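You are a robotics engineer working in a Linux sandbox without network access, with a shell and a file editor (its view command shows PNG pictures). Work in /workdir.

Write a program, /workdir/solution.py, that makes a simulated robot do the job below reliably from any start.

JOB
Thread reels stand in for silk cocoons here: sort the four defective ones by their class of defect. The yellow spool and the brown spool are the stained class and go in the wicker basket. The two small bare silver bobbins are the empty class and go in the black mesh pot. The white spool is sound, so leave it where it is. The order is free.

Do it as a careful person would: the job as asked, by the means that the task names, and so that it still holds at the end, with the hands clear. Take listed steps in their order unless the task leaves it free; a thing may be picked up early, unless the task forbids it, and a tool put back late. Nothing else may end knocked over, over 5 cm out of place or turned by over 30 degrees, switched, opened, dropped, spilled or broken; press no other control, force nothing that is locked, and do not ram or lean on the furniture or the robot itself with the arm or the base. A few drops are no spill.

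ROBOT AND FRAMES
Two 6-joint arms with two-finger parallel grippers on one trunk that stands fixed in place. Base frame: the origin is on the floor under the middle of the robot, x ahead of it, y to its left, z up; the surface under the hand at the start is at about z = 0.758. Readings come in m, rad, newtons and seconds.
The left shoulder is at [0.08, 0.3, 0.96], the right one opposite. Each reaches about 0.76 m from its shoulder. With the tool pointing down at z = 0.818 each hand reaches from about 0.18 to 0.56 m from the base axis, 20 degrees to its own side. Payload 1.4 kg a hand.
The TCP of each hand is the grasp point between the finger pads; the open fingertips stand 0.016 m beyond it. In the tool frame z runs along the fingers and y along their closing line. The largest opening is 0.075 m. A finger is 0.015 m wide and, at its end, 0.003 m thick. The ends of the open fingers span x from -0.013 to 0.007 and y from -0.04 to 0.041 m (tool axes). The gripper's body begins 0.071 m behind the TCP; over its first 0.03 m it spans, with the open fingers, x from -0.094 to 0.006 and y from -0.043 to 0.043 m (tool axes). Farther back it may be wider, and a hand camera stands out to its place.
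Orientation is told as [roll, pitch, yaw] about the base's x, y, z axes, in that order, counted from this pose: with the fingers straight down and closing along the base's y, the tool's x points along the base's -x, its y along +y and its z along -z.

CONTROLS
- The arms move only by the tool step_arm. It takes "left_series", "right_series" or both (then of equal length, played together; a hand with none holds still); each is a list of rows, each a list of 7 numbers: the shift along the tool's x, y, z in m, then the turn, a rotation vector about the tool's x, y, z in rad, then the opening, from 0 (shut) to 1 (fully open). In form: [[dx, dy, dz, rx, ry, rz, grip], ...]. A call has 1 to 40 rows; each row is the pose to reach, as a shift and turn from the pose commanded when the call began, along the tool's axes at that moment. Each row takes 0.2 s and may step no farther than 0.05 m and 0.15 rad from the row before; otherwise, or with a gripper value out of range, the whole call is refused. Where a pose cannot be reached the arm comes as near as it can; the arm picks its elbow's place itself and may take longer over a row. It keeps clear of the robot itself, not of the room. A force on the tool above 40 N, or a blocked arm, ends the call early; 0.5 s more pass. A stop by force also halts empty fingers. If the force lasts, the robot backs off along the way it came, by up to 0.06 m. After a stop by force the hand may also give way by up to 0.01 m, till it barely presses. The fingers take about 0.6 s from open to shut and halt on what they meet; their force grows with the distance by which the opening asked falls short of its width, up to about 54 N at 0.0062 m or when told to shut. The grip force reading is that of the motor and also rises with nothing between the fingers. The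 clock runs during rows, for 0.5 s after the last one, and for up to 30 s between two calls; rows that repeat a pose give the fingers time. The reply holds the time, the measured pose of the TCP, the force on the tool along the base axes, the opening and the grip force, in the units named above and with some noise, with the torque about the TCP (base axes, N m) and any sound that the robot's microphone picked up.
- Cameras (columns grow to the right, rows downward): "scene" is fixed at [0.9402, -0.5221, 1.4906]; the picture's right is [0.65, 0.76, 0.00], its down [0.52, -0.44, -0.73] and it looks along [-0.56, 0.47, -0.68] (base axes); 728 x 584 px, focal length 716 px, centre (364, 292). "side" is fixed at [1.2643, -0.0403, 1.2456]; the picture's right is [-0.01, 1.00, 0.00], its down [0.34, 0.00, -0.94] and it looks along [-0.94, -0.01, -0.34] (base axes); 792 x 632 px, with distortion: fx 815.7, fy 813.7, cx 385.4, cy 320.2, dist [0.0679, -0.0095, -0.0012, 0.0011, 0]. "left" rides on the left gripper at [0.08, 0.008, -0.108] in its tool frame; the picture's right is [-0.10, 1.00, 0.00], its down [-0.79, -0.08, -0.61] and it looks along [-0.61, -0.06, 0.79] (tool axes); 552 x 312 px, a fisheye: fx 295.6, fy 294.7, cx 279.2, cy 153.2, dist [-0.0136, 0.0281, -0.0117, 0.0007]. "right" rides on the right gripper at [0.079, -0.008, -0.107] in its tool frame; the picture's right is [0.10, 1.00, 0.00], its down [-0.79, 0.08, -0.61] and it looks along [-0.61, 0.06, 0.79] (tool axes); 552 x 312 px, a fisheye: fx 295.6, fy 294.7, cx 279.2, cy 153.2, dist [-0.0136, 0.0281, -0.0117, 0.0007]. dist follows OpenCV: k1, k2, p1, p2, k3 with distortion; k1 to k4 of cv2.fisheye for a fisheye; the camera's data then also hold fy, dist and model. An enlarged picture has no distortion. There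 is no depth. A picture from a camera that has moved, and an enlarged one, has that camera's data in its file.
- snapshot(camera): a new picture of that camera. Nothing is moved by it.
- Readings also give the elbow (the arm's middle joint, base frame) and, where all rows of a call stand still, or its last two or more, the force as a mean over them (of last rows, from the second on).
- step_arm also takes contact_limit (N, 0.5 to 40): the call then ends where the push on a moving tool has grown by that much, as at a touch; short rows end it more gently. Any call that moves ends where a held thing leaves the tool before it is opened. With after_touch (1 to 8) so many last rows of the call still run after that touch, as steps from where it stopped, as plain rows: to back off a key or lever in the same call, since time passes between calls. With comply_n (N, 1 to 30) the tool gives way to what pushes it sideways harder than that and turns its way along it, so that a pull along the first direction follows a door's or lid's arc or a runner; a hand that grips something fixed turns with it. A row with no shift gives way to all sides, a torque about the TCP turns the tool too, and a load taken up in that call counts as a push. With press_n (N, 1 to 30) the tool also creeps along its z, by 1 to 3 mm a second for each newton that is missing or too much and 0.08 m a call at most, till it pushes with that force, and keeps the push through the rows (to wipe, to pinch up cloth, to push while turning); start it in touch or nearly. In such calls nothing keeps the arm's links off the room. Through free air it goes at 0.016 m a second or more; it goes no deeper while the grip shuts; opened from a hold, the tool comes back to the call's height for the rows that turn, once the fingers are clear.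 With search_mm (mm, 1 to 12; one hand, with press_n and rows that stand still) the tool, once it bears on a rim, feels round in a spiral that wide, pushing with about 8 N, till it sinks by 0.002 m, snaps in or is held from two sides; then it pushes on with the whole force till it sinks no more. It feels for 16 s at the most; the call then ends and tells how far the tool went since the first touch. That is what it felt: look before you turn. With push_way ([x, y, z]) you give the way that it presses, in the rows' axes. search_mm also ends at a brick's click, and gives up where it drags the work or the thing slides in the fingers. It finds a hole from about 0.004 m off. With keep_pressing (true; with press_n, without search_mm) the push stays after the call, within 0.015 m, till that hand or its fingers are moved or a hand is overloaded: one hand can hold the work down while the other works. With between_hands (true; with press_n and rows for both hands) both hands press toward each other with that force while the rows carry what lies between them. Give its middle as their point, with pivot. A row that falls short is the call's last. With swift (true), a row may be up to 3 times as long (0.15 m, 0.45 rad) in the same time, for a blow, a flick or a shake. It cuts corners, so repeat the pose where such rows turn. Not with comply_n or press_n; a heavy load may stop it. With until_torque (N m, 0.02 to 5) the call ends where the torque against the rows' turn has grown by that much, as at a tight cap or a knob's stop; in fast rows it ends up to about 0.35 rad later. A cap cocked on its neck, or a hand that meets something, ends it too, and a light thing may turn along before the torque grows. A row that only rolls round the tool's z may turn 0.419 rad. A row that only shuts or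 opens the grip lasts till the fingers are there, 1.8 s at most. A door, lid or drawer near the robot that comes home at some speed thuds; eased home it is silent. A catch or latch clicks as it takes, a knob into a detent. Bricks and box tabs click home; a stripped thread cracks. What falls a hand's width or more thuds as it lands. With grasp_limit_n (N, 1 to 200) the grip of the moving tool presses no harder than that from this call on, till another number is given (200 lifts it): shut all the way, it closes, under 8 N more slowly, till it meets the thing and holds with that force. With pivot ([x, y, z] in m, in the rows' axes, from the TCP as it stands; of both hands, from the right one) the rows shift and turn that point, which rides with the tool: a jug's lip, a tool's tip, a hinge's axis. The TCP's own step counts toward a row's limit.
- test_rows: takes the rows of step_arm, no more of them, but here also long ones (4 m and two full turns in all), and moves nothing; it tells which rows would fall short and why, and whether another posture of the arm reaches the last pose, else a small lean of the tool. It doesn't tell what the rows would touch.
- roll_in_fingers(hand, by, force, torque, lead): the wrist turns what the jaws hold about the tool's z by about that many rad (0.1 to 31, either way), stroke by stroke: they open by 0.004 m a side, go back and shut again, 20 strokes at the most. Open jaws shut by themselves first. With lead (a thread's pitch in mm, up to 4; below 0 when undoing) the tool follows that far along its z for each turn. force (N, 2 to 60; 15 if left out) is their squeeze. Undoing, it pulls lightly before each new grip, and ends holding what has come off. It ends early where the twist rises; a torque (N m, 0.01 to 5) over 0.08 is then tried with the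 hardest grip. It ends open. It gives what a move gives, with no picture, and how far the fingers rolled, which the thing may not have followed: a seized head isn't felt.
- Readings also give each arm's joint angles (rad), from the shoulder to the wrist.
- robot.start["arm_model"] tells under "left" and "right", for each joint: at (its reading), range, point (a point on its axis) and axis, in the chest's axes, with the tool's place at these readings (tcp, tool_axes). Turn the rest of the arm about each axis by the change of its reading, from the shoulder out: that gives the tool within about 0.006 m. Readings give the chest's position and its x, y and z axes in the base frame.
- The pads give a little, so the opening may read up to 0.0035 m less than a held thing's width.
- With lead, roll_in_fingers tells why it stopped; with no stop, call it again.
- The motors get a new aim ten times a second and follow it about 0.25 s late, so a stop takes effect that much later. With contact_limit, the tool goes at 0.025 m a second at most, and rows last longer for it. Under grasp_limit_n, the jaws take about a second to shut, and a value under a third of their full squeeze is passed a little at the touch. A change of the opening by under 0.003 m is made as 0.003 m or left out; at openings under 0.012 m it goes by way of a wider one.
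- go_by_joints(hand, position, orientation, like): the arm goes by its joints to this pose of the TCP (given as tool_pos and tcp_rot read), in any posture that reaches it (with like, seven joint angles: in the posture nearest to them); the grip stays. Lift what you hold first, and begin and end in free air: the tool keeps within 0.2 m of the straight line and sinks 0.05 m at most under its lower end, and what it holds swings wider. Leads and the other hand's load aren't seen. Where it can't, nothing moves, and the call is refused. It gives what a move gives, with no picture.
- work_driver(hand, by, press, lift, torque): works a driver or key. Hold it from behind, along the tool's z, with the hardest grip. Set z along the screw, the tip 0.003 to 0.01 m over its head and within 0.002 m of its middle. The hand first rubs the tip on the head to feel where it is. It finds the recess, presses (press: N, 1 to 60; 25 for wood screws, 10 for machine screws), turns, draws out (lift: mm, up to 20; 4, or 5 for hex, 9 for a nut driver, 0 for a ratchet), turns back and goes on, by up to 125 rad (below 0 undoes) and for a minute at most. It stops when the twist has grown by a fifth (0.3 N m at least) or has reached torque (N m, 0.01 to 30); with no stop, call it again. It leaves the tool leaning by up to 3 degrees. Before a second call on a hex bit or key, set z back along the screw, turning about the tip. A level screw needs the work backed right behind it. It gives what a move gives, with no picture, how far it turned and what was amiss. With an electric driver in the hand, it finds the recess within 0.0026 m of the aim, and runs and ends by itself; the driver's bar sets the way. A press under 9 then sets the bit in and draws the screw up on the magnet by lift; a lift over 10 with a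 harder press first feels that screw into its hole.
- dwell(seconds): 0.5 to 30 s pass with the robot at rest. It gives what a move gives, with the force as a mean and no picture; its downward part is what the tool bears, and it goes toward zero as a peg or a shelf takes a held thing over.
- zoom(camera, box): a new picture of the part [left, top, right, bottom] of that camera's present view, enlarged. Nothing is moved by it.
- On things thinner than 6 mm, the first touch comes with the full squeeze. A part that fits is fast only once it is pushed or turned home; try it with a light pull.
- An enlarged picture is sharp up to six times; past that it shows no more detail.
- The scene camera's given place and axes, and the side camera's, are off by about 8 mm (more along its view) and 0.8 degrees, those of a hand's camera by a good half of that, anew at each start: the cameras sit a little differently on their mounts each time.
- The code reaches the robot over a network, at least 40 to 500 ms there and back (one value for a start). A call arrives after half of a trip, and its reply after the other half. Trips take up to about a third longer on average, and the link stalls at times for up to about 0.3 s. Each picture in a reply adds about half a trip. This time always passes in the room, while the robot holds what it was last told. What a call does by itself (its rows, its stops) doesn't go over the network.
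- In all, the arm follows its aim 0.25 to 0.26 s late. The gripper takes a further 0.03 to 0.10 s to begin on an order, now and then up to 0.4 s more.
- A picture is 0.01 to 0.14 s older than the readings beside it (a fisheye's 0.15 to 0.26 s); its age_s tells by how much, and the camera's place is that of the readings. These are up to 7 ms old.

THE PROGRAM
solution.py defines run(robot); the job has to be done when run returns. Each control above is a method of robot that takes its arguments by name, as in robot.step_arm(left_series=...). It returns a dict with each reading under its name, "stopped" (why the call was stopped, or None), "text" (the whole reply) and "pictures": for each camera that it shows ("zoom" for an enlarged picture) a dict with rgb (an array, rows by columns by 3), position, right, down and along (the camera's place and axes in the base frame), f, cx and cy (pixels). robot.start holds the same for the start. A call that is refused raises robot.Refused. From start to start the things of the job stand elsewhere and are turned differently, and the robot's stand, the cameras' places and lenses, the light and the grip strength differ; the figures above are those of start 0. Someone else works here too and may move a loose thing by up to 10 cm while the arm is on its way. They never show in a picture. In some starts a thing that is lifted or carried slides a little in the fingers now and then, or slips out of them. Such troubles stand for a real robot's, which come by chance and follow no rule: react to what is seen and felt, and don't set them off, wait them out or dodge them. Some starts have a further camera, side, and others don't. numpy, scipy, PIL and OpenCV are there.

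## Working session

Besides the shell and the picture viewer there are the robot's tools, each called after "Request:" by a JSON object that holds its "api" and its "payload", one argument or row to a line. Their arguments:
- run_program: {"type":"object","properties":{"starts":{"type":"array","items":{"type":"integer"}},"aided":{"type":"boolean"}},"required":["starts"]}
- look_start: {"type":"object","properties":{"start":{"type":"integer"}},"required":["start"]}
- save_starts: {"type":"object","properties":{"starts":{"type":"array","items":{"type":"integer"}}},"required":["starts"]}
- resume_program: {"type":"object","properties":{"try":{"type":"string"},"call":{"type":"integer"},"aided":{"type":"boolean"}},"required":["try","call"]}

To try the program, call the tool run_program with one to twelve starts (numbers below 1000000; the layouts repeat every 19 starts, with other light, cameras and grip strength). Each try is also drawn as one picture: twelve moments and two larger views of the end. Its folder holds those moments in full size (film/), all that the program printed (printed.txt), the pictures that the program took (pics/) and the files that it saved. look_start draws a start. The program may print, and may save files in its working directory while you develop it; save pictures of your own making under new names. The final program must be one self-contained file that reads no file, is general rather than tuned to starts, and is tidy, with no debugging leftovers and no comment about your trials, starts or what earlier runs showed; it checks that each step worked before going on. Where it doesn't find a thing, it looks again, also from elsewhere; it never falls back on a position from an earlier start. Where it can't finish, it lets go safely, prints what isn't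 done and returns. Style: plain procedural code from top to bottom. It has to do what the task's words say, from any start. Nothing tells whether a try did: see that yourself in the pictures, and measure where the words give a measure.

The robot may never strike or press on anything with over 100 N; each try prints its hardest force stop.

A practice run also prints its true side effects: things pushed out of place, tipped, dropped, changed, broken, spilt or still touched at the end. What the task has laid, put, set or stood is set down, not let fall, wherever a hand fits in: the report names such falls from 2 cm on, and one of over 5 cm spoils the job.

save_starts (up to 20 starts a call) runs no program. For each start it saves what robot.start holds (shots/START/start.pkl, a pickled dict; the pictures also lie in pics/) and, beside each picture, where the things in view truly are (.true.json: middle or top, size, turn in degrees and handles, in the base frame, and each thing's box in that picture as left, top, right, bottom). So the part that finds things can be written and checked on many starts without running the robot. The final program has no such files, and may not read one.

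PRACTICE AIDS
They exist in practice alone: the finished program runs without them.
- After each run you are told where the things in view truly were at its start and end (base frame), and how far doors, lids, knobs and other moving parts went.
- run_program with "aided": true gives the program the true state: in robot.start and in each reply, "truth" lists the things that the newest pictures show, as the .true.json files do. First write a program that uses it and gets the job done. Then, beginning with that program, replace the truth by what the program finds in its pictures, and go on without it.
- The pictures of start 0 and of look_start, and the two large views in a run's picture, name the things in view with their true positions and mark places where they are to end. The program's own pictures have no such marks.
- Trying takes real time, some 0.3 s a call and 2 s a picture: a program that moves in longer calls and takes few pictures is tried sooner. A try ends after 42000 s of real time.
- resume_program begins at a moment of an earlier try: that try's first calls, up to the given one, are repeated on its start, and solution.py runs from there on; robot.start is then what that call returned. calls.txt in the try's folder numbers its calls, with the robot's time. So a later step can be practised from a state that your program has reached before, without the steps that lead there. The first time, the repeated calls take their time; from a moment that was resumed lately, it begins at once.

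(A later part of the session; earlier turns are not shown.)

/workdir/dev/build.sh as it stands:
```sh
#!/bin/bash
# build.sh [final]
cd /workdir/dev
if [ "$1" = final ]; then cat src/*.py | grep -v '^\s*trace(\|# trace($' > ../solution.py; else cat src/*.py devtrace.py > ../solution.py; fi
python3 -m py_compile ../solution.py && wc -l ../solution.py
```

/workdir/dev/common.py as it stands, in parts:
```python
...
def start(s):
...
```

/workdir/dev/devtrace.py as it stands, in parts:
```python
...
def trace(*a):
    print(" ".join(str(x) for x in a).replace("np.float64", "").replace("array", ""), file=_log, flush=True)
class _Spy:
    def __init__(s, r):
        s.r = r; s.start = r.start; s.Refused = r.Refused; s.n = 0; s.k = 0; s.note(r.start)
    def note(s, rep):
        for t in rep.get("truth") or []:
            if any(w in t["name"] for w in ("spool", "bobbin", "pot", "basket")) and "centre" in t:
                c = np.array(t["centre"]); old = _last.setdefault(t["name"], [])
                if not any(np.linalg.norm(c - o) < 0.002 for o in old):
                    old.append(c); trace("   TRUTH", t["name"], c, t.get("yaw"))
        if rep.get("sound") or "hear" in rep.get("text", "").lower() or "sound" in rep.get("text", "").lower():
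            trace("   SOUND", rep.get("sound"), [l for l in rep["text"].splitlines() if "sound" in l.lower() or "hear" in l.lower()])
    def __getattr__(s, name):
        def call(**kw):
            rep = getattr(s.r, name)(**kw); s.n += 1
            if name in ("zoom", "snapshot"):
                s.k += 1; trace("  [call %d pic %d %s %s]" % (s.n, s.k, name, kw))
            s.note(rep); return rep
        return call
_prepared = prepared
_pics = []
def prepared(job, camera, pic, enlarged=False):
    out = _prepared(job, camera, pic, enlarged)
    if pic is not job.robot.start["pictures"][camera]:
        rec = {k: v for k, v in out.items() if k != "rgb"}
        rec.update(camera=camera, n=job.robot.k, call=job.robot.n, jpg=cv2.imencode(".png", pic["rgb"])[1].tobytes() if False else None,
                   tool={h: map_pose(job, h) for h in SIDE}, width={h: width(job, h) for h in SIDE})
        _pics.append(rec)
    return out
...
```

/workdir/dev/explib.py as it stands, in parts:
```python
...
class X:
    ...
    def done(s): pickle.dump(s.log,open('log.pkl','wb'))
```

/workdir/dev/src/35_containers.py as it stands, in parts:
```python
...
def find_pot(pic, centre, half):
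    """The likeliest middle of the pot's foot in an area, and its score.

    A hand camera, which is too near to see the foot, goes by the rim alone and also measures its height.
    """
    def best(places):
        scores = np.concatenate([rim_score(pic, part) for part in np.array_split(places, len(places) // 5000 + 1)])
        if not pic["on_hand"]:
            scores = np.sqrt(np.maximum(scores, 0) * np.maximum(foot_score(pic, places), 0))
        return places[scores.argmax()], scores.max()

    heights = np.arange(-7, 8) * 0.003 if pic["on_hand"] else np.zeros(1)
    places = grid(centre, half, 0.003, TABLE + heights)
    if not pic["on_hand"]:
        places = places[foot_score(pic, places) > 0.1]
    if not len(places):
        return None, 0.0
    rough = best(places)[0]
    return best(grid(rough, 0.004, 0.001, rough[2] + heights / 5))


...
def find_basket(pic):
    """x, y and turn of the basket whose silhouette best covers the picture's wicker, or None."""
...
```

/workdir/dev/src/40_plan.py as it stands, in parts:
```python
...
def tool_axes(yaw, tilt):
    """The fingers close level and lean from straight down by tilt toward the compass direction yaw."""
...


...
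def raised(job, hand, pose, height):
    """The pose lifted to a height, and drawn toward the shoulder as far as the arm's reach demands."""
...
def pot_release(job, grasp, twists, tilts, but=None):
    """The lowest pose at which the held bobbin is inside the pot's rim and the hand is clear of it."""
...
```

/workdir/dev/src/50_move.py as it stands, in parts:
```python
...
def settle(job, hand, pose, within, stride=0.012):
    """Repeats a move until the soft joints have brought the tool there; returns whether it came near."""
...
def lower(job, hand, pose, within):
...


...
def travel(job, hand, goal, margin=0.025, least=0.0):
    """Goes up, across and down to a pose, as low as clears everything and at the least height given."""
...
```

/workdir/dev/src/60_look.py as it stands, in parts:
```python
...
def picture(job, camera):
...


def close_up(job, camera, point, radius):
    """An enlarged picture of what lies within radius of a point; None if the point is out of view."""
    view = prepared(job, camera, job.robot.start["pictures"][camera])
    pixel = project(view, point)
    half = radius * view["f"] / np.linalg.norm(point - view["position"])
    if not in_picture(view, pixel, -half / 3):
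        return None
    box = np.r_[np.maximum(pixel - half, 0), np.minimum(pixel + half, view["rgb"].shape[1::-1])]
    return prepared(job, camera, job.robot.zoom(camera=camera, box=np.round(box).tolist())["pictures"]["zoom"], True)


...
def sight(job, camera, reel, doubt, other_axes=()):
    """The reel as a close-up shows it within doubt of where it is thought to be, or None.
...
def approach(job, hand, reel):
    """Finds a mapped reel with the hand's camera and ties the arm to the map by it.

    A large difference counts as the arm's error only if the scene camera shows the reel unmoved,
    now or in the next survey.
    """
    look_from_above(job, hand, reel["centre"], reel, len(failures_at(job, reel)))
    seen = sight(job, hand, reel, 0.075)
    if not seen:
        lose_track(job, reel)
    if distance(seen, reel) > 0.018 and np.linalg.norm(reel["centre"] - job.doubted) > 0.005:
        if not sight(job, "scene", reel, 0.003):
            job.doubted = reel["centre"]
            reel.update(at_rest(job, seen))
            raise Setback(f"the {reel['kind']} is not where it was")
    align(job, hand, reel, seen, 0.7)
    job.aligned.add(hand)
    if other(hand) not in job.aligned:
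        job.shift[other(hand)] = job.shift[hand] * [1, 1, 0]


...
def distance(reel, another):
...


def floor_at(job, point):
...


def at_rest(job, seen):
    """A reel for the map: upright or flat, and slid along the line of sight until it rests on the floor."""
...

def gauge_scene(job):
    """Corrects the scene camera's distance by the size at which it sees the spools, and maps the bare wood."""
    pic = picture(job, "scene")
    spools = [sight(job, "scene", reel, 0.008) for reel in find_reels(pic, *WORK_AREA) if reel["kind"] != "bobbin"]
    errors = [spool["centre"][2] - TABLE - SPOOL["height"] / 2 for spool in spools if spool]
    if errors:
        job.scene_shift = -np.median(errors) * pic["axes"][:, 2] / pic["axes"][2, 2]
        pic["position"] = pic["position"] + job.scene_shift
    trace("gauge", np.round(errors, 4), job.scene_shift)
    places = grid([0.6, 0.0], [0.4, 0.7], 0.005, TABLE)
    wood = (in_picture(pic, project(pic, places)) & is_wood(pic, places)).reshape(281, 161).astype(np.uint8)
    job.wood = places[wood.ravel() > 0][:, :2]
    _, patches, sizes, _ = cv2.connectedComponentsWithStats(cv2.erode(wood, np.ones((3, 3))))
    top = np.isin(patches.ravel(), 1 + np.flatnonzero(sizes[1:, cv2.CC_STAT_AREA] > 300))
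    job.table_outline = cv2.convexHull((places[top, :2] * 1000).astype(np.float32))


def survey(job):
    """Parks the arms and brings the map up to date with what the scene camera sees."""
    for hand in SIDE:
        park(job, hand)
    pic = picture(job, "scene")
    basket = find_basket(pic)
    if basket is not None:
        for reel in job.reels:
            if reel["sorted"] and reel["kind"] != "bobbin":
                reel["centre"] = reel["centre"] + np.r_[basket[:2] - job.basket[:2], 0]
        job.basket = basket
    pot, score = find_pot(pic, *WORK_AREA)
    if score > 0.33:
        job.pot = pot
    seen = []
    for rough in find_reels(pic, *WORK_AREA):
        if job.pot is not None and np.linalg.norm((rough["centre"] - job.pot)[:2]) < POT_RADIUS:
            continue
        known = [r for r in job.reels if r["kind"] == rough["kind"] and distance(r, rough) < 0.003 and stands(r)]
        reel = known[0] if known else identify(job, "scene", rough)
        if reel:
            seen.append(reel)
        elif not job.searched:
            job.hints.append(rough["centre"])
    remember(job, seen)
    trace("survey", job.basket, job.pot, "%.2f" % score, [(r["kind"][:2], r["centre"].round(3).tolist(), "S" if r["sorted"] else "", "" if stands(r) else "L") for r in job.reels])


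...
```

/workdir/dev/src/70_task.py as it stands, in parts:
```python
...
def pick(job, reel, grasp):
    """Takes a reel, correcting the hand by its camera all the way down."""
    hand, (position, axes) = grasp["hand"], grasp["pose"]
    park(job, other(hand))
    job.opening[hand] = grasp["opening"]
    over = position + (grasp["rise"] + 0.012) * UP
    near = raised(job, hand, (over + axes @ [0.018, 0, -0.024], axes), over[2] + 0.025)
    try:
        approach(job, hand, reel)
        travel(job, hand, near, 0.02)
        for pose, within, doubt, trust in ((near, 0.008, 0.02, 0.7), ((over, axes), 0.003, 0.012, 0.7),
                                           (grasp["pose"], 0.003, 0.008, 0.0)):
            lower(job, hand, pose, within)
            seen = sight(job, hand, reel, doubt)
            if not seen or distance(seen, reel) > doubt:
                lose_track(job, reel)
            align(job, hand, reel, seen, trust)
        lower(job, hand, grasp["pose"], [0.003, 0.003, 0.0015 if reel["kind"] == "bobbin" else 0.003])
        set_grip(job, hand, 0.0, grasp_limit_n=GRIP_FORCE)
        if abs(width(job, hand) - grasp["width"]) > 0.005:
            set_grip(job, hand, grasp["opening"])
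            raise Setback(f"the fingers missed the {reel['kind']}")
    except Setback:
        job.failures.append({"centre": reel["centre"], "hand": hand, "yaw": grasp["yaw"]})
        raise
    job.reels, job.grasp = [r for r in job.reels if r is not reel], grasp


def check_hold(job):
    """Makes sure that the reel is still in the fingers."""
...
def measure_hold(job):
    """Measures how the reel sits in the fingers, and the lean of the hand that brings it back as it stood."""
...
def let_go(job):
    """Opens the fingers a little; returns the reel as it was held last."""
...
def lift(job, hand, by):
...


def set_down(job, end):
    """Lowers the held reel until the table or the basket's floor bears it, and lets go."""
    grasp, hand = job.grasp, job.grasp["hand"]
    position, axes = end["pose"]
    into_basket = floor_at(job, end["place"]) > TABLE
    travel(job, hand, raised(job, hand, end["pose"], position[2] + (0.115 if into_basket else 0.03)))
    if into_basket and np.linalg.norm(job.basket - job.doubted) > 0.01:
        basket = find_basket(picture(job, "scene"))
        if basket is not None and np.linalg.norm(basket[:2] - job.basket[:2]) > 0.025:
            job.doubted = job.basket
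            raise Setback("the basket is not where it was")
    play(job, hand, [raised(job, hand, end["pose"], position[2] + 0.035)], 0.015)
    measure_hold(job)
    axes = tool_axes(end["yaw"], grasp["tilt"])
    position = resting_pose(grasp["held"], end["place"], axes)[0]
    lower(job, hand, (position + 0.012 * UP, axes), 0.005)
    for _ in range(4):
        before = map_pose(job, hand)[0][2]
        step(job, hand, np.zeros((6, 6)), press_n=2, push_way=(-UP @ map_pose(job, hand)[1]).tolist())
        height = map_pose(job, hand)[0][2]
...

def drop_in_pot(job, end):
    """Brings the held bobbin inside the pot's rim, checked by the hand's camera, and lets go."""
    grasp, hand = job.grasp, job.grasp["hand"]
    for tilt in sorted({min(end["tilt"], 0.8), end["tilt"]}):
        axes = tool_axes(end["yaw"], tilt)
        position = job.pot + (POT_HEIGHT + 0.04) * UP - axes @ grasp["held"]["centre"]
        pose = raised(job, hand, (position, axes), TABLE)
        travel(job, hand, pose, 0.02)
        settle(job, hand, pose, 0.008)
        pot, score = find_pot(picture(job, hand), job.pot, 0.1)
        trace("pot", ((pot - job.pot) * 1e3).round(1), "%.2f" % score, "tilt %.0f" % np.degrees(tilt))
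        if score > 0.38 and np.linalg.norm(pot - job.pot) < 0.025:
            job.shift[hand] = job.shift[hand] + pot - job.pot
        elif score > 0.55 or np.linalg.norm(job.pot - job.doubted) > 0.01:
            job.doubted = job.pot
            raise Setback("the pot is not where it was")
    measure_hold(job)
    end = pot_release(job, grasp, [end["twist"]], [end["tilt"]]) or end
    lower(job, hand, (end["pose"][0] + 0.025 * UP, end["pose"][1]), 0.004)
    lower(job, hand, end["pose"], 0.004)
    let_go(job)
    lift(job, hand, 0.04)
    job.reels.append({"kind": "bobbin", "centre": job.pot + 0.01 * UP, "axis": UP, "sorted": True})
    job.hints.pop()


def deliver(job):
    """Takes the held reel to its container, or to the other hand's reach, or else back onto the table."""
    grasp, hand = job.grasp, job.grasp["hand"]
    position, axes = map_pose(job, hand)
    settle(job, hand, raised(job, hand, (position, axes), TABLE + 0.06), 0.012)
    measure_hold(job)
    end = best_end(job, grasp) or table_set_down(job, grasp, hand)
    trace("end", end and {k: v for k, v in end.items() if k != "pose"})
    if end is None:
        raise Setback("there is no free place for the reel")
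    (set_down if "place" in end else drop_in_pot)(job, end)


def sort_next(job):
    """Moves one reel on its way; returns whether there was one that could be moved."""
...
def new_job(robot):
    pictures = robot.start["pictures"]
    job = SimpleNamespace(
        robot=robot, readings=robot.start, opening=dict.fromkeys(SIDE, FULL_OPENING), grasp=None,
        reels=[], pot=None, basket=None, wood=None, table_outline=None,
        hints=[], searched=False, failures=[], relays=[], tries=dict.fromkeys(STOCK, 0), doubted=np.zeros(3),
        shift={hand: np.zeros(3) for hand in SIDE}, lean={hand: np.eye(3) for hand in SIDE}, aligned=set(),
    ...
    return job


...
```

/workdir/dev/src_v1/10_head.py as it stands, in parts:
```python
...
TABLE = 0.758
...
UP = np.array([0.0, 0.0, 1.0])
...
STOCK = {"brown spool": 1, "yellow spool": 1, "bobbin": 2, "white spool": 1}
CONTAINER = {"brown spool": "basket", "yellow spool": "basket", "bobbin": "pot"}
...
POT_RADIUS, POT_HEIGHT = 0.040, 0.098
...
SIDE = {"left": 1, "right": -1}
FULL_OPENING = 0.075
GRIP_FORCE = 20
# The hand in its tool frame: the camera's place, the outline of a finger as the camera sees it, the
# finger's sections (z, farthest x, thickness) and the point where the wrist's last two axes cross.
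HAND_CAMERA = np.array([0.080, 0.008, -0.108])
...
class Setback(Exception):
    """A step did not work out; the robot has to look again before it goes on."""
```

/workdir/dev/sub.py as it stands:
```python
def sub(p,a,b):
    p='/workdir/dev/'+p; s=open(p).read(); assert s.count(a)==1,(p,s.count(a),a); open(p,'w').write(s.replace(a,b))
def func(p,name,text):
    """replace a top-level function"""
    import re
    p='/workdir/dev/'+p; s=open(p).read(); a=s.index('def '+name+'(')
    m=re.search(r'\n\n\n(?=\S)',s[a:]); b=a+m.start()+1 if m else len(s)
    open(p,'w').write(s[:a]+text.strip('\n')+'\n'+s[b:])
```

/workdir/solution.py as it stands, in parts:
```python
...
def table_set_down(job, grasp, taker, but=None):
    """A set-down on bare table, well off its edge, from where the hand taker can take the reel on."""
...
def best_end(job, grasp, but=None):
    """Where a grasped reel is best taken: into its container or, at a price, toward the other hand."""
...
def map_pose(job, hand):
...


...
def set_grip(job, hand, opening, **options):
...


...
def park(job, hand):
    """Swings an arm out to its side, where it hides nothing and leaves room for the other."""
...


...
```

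```bash
cd /workdir/dev; python3 - <<'E'
from sub import *
p='src/70_task.py'
func(p,'drop_in_pot','''def drop_in_pot(job, end):
    """Brings the held bobbin inside the pot's rim, checked by the hand's camera, and lets go."""
    grasp, hand = job.grasp, job.grasp["hand"]
    axes = tool_axes(end["yaw"], min(end["tilt"], 0.8))
    look = raised(job, hand, (job.pot + (POT_HEIGHT + 0.04) * UP - axes @ grasp["held"]["centre"], axes), TABLE)
    travel(job, hand, look, 0.02)
    settle(job, hand, look, 0.008)
    pot, score = find_pot(picture(job, hand), job.pot, 0.025 if confirmed(job, job.pot) else 0.1)
    trace("pot", ((pot - job.pot) * 1e3).round(1), "%.2f" % score, "tilt %.0f" % np.degrees(end["tilt"]))
    if score > 0.45 and np.linalg.norm((pot - job.pot)[:2]) < 0.03:
        job.shift[hand] = job.shift[hand] + pot - job.pot
    elif not confirmed(job, job.pot):
        question(job, "pot", job.pot)
    measure_hold(job)
    position, axes = (pot_release(job, grasp, [end["twist"]], [end["tilt"]]) or end)["pose"]
    travel(job, hand, raised(job, hand, (position, axes), position[2] + 0.04), 0.015)
    for height in (0.025, 0.0):
        lower(job, hand, (position + height * UP, axes), 0.004)
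    let_go(job)
    lift(job, hand, 0.04)
    job.reels.append({"kind": "bobbin", "centre": job.pot + 0.01 * UP, "axis": UP, "sorted": True})
    job.hints.pop()
''')
sub(p,'''    if into_basket and np.linalg.norm(job.basket - job.doubted) > 0.01:
        basket = find_basket(picture(job, "scene"))
        if basket is not None and np.linalg.norm(basket[:2] - job.basket[:2]) > 0.025:
            job.doubted = job.basket
            raise Setback("the basket is not where it was")
''','''    if into_basket and not confirmed(job, job.basket):
        basket = find_basket(picture(job, "scene"))
        trace("basket check", basket is not None and ((basket[:2] - job.basket[:2]) * 1e3).round())
        if basket is not None and np.linalg.norm(basket[:2] - job.basket[:2]) > 0.025:
            question(job, "basket", job.basket)
''')
sub(p,"doubted=np.zeros(3),","questioned=np.zeros(2),")
p='src/60_look.py'
sub(p,'''    if distance(seen, reel) > 0.018 and np.linalg.norm(reel["centre"] - job.doubted) > 0.005:
        if not sight(job, "scene", reel, 0.003):
            job.doubted = reel["centre"]
            reel.update(at_rest(job, seen))
            raise Setback(f"the {reel['kind']} is not where it was")
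''','''    place = reel["centre"]
    if distance(seen, reel) > 0.018 and not confirmed(job, place) and not sight(job, "scene", reel, 0.003):
        reel.update(at_rest(job, seen))
        question(job, reel["kind"], place)
''')
sub(p,'''def gauge_scene(job):''','''def question(job, name, place):
    """Breaks off for a new survey because a thing seems to have left its place."""
    job.questioned = place[:2]
    raise Setback(f"the {name} is not where it was")


def confirmed(job, place):
    """Whether this place was questioned and the survey since then has found the thing still there."""
    return np.linalg.norm(place[:2] - job.questioned) < 0.006


def gauge_scene(job):''')
p='src/35_containers.py'
sub(p,'np.arange(-7, 8) * 0.003','np.arange(-6, 7) * 0.0035')
sub(p,'heights / 5','heights / 4')
E
./build.sh; for d in ../runs/009_* ../runs/010_*; do echo $(basename $d) $(grep '^held' $d/log.txt | head -14 | sed 's/held//; s/tilt/t/' | tr -s ' ' | tr '\n' ';'); done
```

```text
1346 ../solution.py
009_start1 [-2.8 -0.1 -4. ] t 29; [ 0.1 -0. -0. ] t 29; [ 2.8 0.1 -0.2] t 25; [ 0.5 -0.2 -2.2] t 20; [0.5 0.2 0.4] t 14; [ 1.7 -0.3 -2.2] t 13; [ 1.2 0.3 -1. ] t 46; [ 0. -0.1 -0. ] t 46;
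009_start2 [-1.4 -0. -2.9] t 20; [ 0. 0. -0.] t 20; [-0. 0.2 0. ] t 15; [-0. -0. 0.1] t 15; [ 3.4 -0.1 -0.7] t 15; [-0.1 0.1 0.1] t 15; [ 1.5 -0.2 -0.9] t 35; [-0.1 -0. 0.3] t 35; [-1.6 0.3 1.6] t 19; [ 1.3 -0.1 -1.4] t 18;
009_start3 [-1.2 -0.2 -1.3] t 39; [ 0.6 0. -0.8] t 30; [ 0.1 -0. -0.2] t 30; [ 0.7 0. -1.5] t 19; [-0.1 0.1 0.1] t 19; [-0.2 0.2 -0.5] t 18; [ 0.1 0. -0.1] t 19; [-0.1 0. 0.2] t 18; [ 0.4 -0. -1. ] t 46; [ 0.2 0.1 -0.3] t 46;
009_start4 [2.7 0.1 0.5] t 35; [ 0.7 -0.1 -1.9] t 20; [ 0. 0.1 -0.1] t 20; [-0.1 0.2 -1.2] t 35; [-1.5 -0.1 -4. ] t 20; [ 3.5 0.1 -1.4] t 18; [-0.3 0.1 0.2] t 18; [ 1.2 -0.1 2.6] t 18; [ 3.5 0.1 -2. ] t 14;
009_start5 [-1.9 -0.1 -1.7] t 29; [-0. -0. 0.1] t 30; [-1. 1. 0.4] t 41; [ 0.1 -0.1 -0.3] t 41; [2.1 0.3 0.3] t 13; [ 1.5 -0.2 -2.2] t 14; [ 0.3 -0.2 0.6] t 25; [-0. -0. 0.] t 25;
009_start6 [4.5 0.2 6.4] t 45; [-0.2 -0. 0.9] t 46; [-0.3 0.1 -1.4] t 25; [-3. 0. -1.8] t 24; [ 0.1 -0. 0. ] t 25; [ 3.8 0.1 -2.8] t 14; [-0.4 -0. 0.8] t 12; [-3.9 0.1 1.2] t 13; [ 1.2 0. -1.5] t 12;
010_start10 [-1.9 -0.2 -0.9] t 44; [ 0.1 0.2 -0.2] t 44; [-2.1 -0. 2.9] t 24; [-0.4 0.1 0.2] t 25; [-1.5 0.1 -1. ] t 24; [ 0. -0. 0.] t 24; [ 1. 0.1 -0.3] t 15; [0.1 0.1 1.2] t 12; [ 1.7 -0.2 -2.4] t 14; [ 1.2 0. -1.2] t 14; [ 0.1 0. -0. ] t 14;
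010_start11 [-1.8 -0.1 -0.9] t 40; [ 0.1 0.1 -0.1] t 39; [-2.4 0.1 -1.1] t 34; [ 1.2 0. -0.8] t 34; [-3.6 0.1 -4.5] t 19; [ 1.5 -0. -0.5] t 19; [0.5 0.2 0.4] t 15; [ 1.4 -0.1 -1.6] t 14; [ 1.8 0.1 -1.4] t 14; [ 0.2 0. -0.1] t 14;
010_start12 [-1.4 -0.2 -1.8] t 35; [ 0.1 0.1 -0.2] t 34; [-2.4 -0.1 -2.2] t 14; [-1. -0. 0.4] t 14; [-0.7 -0.1 -1.6] t 14; [0. 0.1 0. ] t 14; [ 2.5 -0.1 -1.3] t 14; [ 0.3 0.1 -0.5] t 14; [ 1.2 -0. 0.5] t 15; [ 3.2 -0.1 0.1] t 14;
010_start13 [-4.7 -0.3 -3.5] t 41; [3.2 0.5 0.6] t 40; [-4.1 0.1 -2.9] t 34; [ 0.1 -0.1 -0.1] t 35; [-2.2 0.1 -2.9] t 14; [ 0.1 0. -0.2] t 14; [ 0. 0. -1.2] t 14; [ 0.3 -0. -0.4] t 14; [ 1.5 0. -1.5] t 13; [ 0.4 0. -0.7] t 14;
010_start14 [-2.5 -0.2 -3.7] t 25; [ 0. -0. -0.1] t 24; [-4.6 0. -2.1] t 34; [ 0.6 -0. -0.4] t 34; [-0.4 0. -1.5] t 35; [ 0.9 0. -0.7] t 34; [-0.4 0.1 -0.4] t 34; [-0.1 -0. 0.2] t 34; [ 1.7 -0. -0.6] t 35; [ 0. 0. -0.] t 35; [-1.9 0.1 -1.5] t 35; [-0. -0. -0.] t 34; [-0.5 -0. -0.5] t 35; [ 0.5 0. -0.4] t 35;
010_start15 [ 1.4 -0. 0.2] t 40; [-1.4 0.2 -1.9] t 34; [ 0.1 -0.1 -0.2] t 34; [-1.5 -0. -2. ] t 30; [-0.1 -0. 0.2] t 30; [-1.6 -0. -2.2] t 30; [ 0.1 -0. -0. ] t 30; [-1.3 -0. -2. ] t 30; [ 0. -0. 0.] t 30; [-3. 0. -2.5] t 29; [-0. -0. 0.] t 29; [-0.5 0.1 -1. ] t 30; [-0. -0. 0.1] t 30; [-1.8 0. -1.4] t 30;
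010_start16 [-0.3 0.1 0.7] t 44; [-0. -0. 0.1] t 44; [-1.2 0.1 -1.8] t 19; [ 0. 0. -0.] t 19; [-1.7 -0. -1.4] t 24; [ 0. 0.1 -0.1] t 24; [-1. 0.3 0.6] t 13; [ 1.3 -0.1 -1.4] t 12; [ 4.7 -0.1 0.1] t 11; [-1.4 0.4 1.1] t 19; [ 1.6 -0.3 -1.8] t 18;
010_start17 [-2.9 0.1 -2.7] t 25; [-0.1 0. 0.2] t 24; [-1.5 0.2 -1.5] t 24; [0.1 0. 0. ] t 24; [-1.1 0.2 -1.4] t 30; [ 0.1 -0. -0. ] t 30; [-3.4 0.3 1.4] t 15; [ 1.6 -0.2 -1.7] t 13; [1.4 0.4 0.3] t 15; [ 1.7 -0.3 -1.9] t 14;
010_start18 [-2.8 0. -0.1] t 34; [2.4 0.1 3. ] t 34; [-0.3 -0.1 -3.9] t 35; [2.6 0. 3.7] t 31; [-2.3 0.1 -4.6] t 15; [0. 0. 0.] t 15; [ 4.3 -0.1 -1.1] t 14; [ 0. 0.1 -0. ] t 14; [ 2.5 -0.1 5.3] t 12; [1.4 0.1 0.6] t 20; [ 1.7 -0.2 -1.6] t 19;
010_start7 [-3. 0. -2.6] t 29; [ 0.1 -0. -0.1] t 29; [-3. 0. -4.] t 14; [-0.1 0.1 0.1] t 14; [-5.3 0.1 -6.2] t 19; [-0. -0.1 0. ] t 19; [0.9 0.2 0.1] t 15; [ 1.3 -0.1 -1.6] t 13; [ 1.5 0.1 -0.8] t 13; [ 0.8 -0.1 -1.1] t 14;
010_start8 [-0.5 0.2 -2.4] t 45; [-0.2 -0. 0.4] t 45; [-1.4 0.2 -3.7] t 19; [ 0. 0. -0.] t 19; [-1.1 0.3 1. ] t 15; [-0.7 0.1 1.1] t 13; [ 2.7 -0.2 -3.6] t 15; [-2.2 0.2 1.3] t 15; [ 1.4 -0.2 -1.6] t 14;
010_start9 [-0.5 -0. -2. ] t 15; [ 0. -0. -0.] t 15; [-3.1 0.1 -5. ] t 14; [-0.2 -0. -0. ] t 14; [-1.8 -0. -5.5] t 24; [ 0. 0.1 -0. ] t 24; [-1.3 0.1 -2.3] t 30; [ 3. -0. 2.1] t 31; [-2.3 0.3 0.6] t 14; [ 1.6 -0.2 -1.9] t 13; [-1. 0.2 0.9] t 20; [ 1.8 -0.3 -2.2] t 19;
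```

```bash
cd /workdir/dev; python3 - <<'E'
from sub import *
p='src/70_task.py'
func(p,'deliver','''def deliver(job):
    """Takes the held reel to its container, or to the other hand's reach, or else back onto the table."""
    grasp, hand = job.grasp, job.grasp["hand"]
    grasp["attempts"] += 1
    settle(job, hand, raised(job, hand, map_pose(job, hand), TABLE + 0.06), 0.012)
    measure_hold(job)
    end = grasp["attempts"] <= 3 and best_end(job, grasp) or table_set_down(job, grasp, hand) or grasp["origin"]
    trace("end", end and {k: v for k, v in end.items() if k != "pose"})
    (set_down if "place" in end else drop_in_pot)(job, end)
''')
sub(p,'''    job.reels, job.grasp = [r for r in job.reels if r is not reel], grasp
''','''    place = np.r_[reel["centre"][:2], floor_at(job, reel["centre"])]
    job.grasp = dict(grasp, attempts=0, origin={"pose": grasp["pose"], "place": place, "yaw": grasp["yaw"]})
    job.reels = [r for r in job.reels if r is not reel]
''')
func(p,'run','''def wind_up(job):
    """Puts back a reel that is still held, moves the hands clear and tells what is not done."""
    for _ in range(3):
        try:
            if job.grasp:
                set_down(job, job.grasp["origin"])
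            for hand in SIDE:
                park(job, hand)
            break
        except (Setback, job.robot.Refused):
            continue
    for kind, container in CONTAINER.items():
        missing = STOCK[kind] - sum(reel["kind"] == kind and reel["sorted"] for reel in job.reels)
        if missing:
            print(f"Not done: {missing} {kind} not in the {container}.")


def run(robot):
    job = new_job(robot)
    for _ in range(ROUNDS):
        try:
            if job.wood is None:
                gauge_scene(job)
            if job.grasp:
                set_grip(job, job.grasp["hand"], 0.0)
                check_hold(job)
            survey(job)
            if not sort_next(job):
                break
        except (Setback, robot.Refused) as trouble:
            trace("SETBACK", trouble)
            print(f"Looking again: {trouble}"[:70]) # trace(
    wind_up(job)
''')
sub('src/10_head.py','GRIP_FORCE = 20\n','GRIP_FORCE = 20\nROUNDS = 30\n')
p='src/60_look.py'
sub(p,'''    pic = picture(job, "scene")
    spools =''','''    pic = overview(job)
    spools =''')
sub(p,'''    """Parks the arms and brings the map up to date with what the scene camera sees."""
    for hand in SIDE:
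        park(job, hand)
    pic = picture(job, "scene")
''','''    """Brings the map up to date with what the scene camera sees."""
    pic = overview(job)
''')
sub(p,'''def close_up(''','''def overview(job):
    """The scene camera's picture with both arms out of the way."""
    for hand in SIDE:
        park(job, hand)
    return picture(job, "scene")


def close_up(''')
s=open('devtrace.py').read()
s=s.replace('''        def call(**kw):
            rep = getattr(s.r, name)(**kw); s.n += 1
''','''        def call(**kw):
            if FAKE and name == "step_arm" and _J and _J[0].grasp and "press_n" not in kw:
                g = _J[0].grasp; key = g["hand"] + "_series"
                if "fake" not in g:
                    g["fake"] = s.rng.integers(3, 22) if s.slips < 2 and s.rng.random() < 0.5 else 1e9
                rows = kw.get(key)
                if rows and rows[-1][6] == 0:
                    if g["fake"] < len(rows):
                        k = int(g["fake"]); g["fake"] = 1e9; s.slips += 1
                        rep = s.r.step_arm(**{key: rows[:k] + [r[:6] + [0.7] for r in (rows + rows[-1:] * 2)[k:k + 3]]}); s.n += 1
                        trace("FAKE SLIP", rep[g["hand"] + "_tool_pos"]); s.note(rep)
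                        return dict(rep, stopped="fake slip")
                    g["fake"] -= len(rows)
            rep = getattr(s.r, name)(**kw); s.n += 1
''')
s=s.replace("s.n = 0; s.k = 0;","s.n = 0; s.k = 0; s.slips = 0; s.rng = np.random.default_rng(int(r.start['pictures']['scene']['rgb'].sum()));")
s=s.replace("class _Spy:","FAKE = False\n_J = []\n_new_job = new_job\ndef new_job(robot):\n    _J.append(_new_job(robot)); return _J[0]\nclass _Spy:")
open('devtrace.py','w').write(s)
s=open('build.sh').read()
s=s.replace("python3 -m py_compile","if [ \"$1\" = fake ]; then sed -i 's/^FAKE = False/FAKE = True/' ../solution.py; fi\npython3 -m py_compile")
open('build.sh','w').write(s)
E
./build.sh
```

```text
1383 ../solution.py
```

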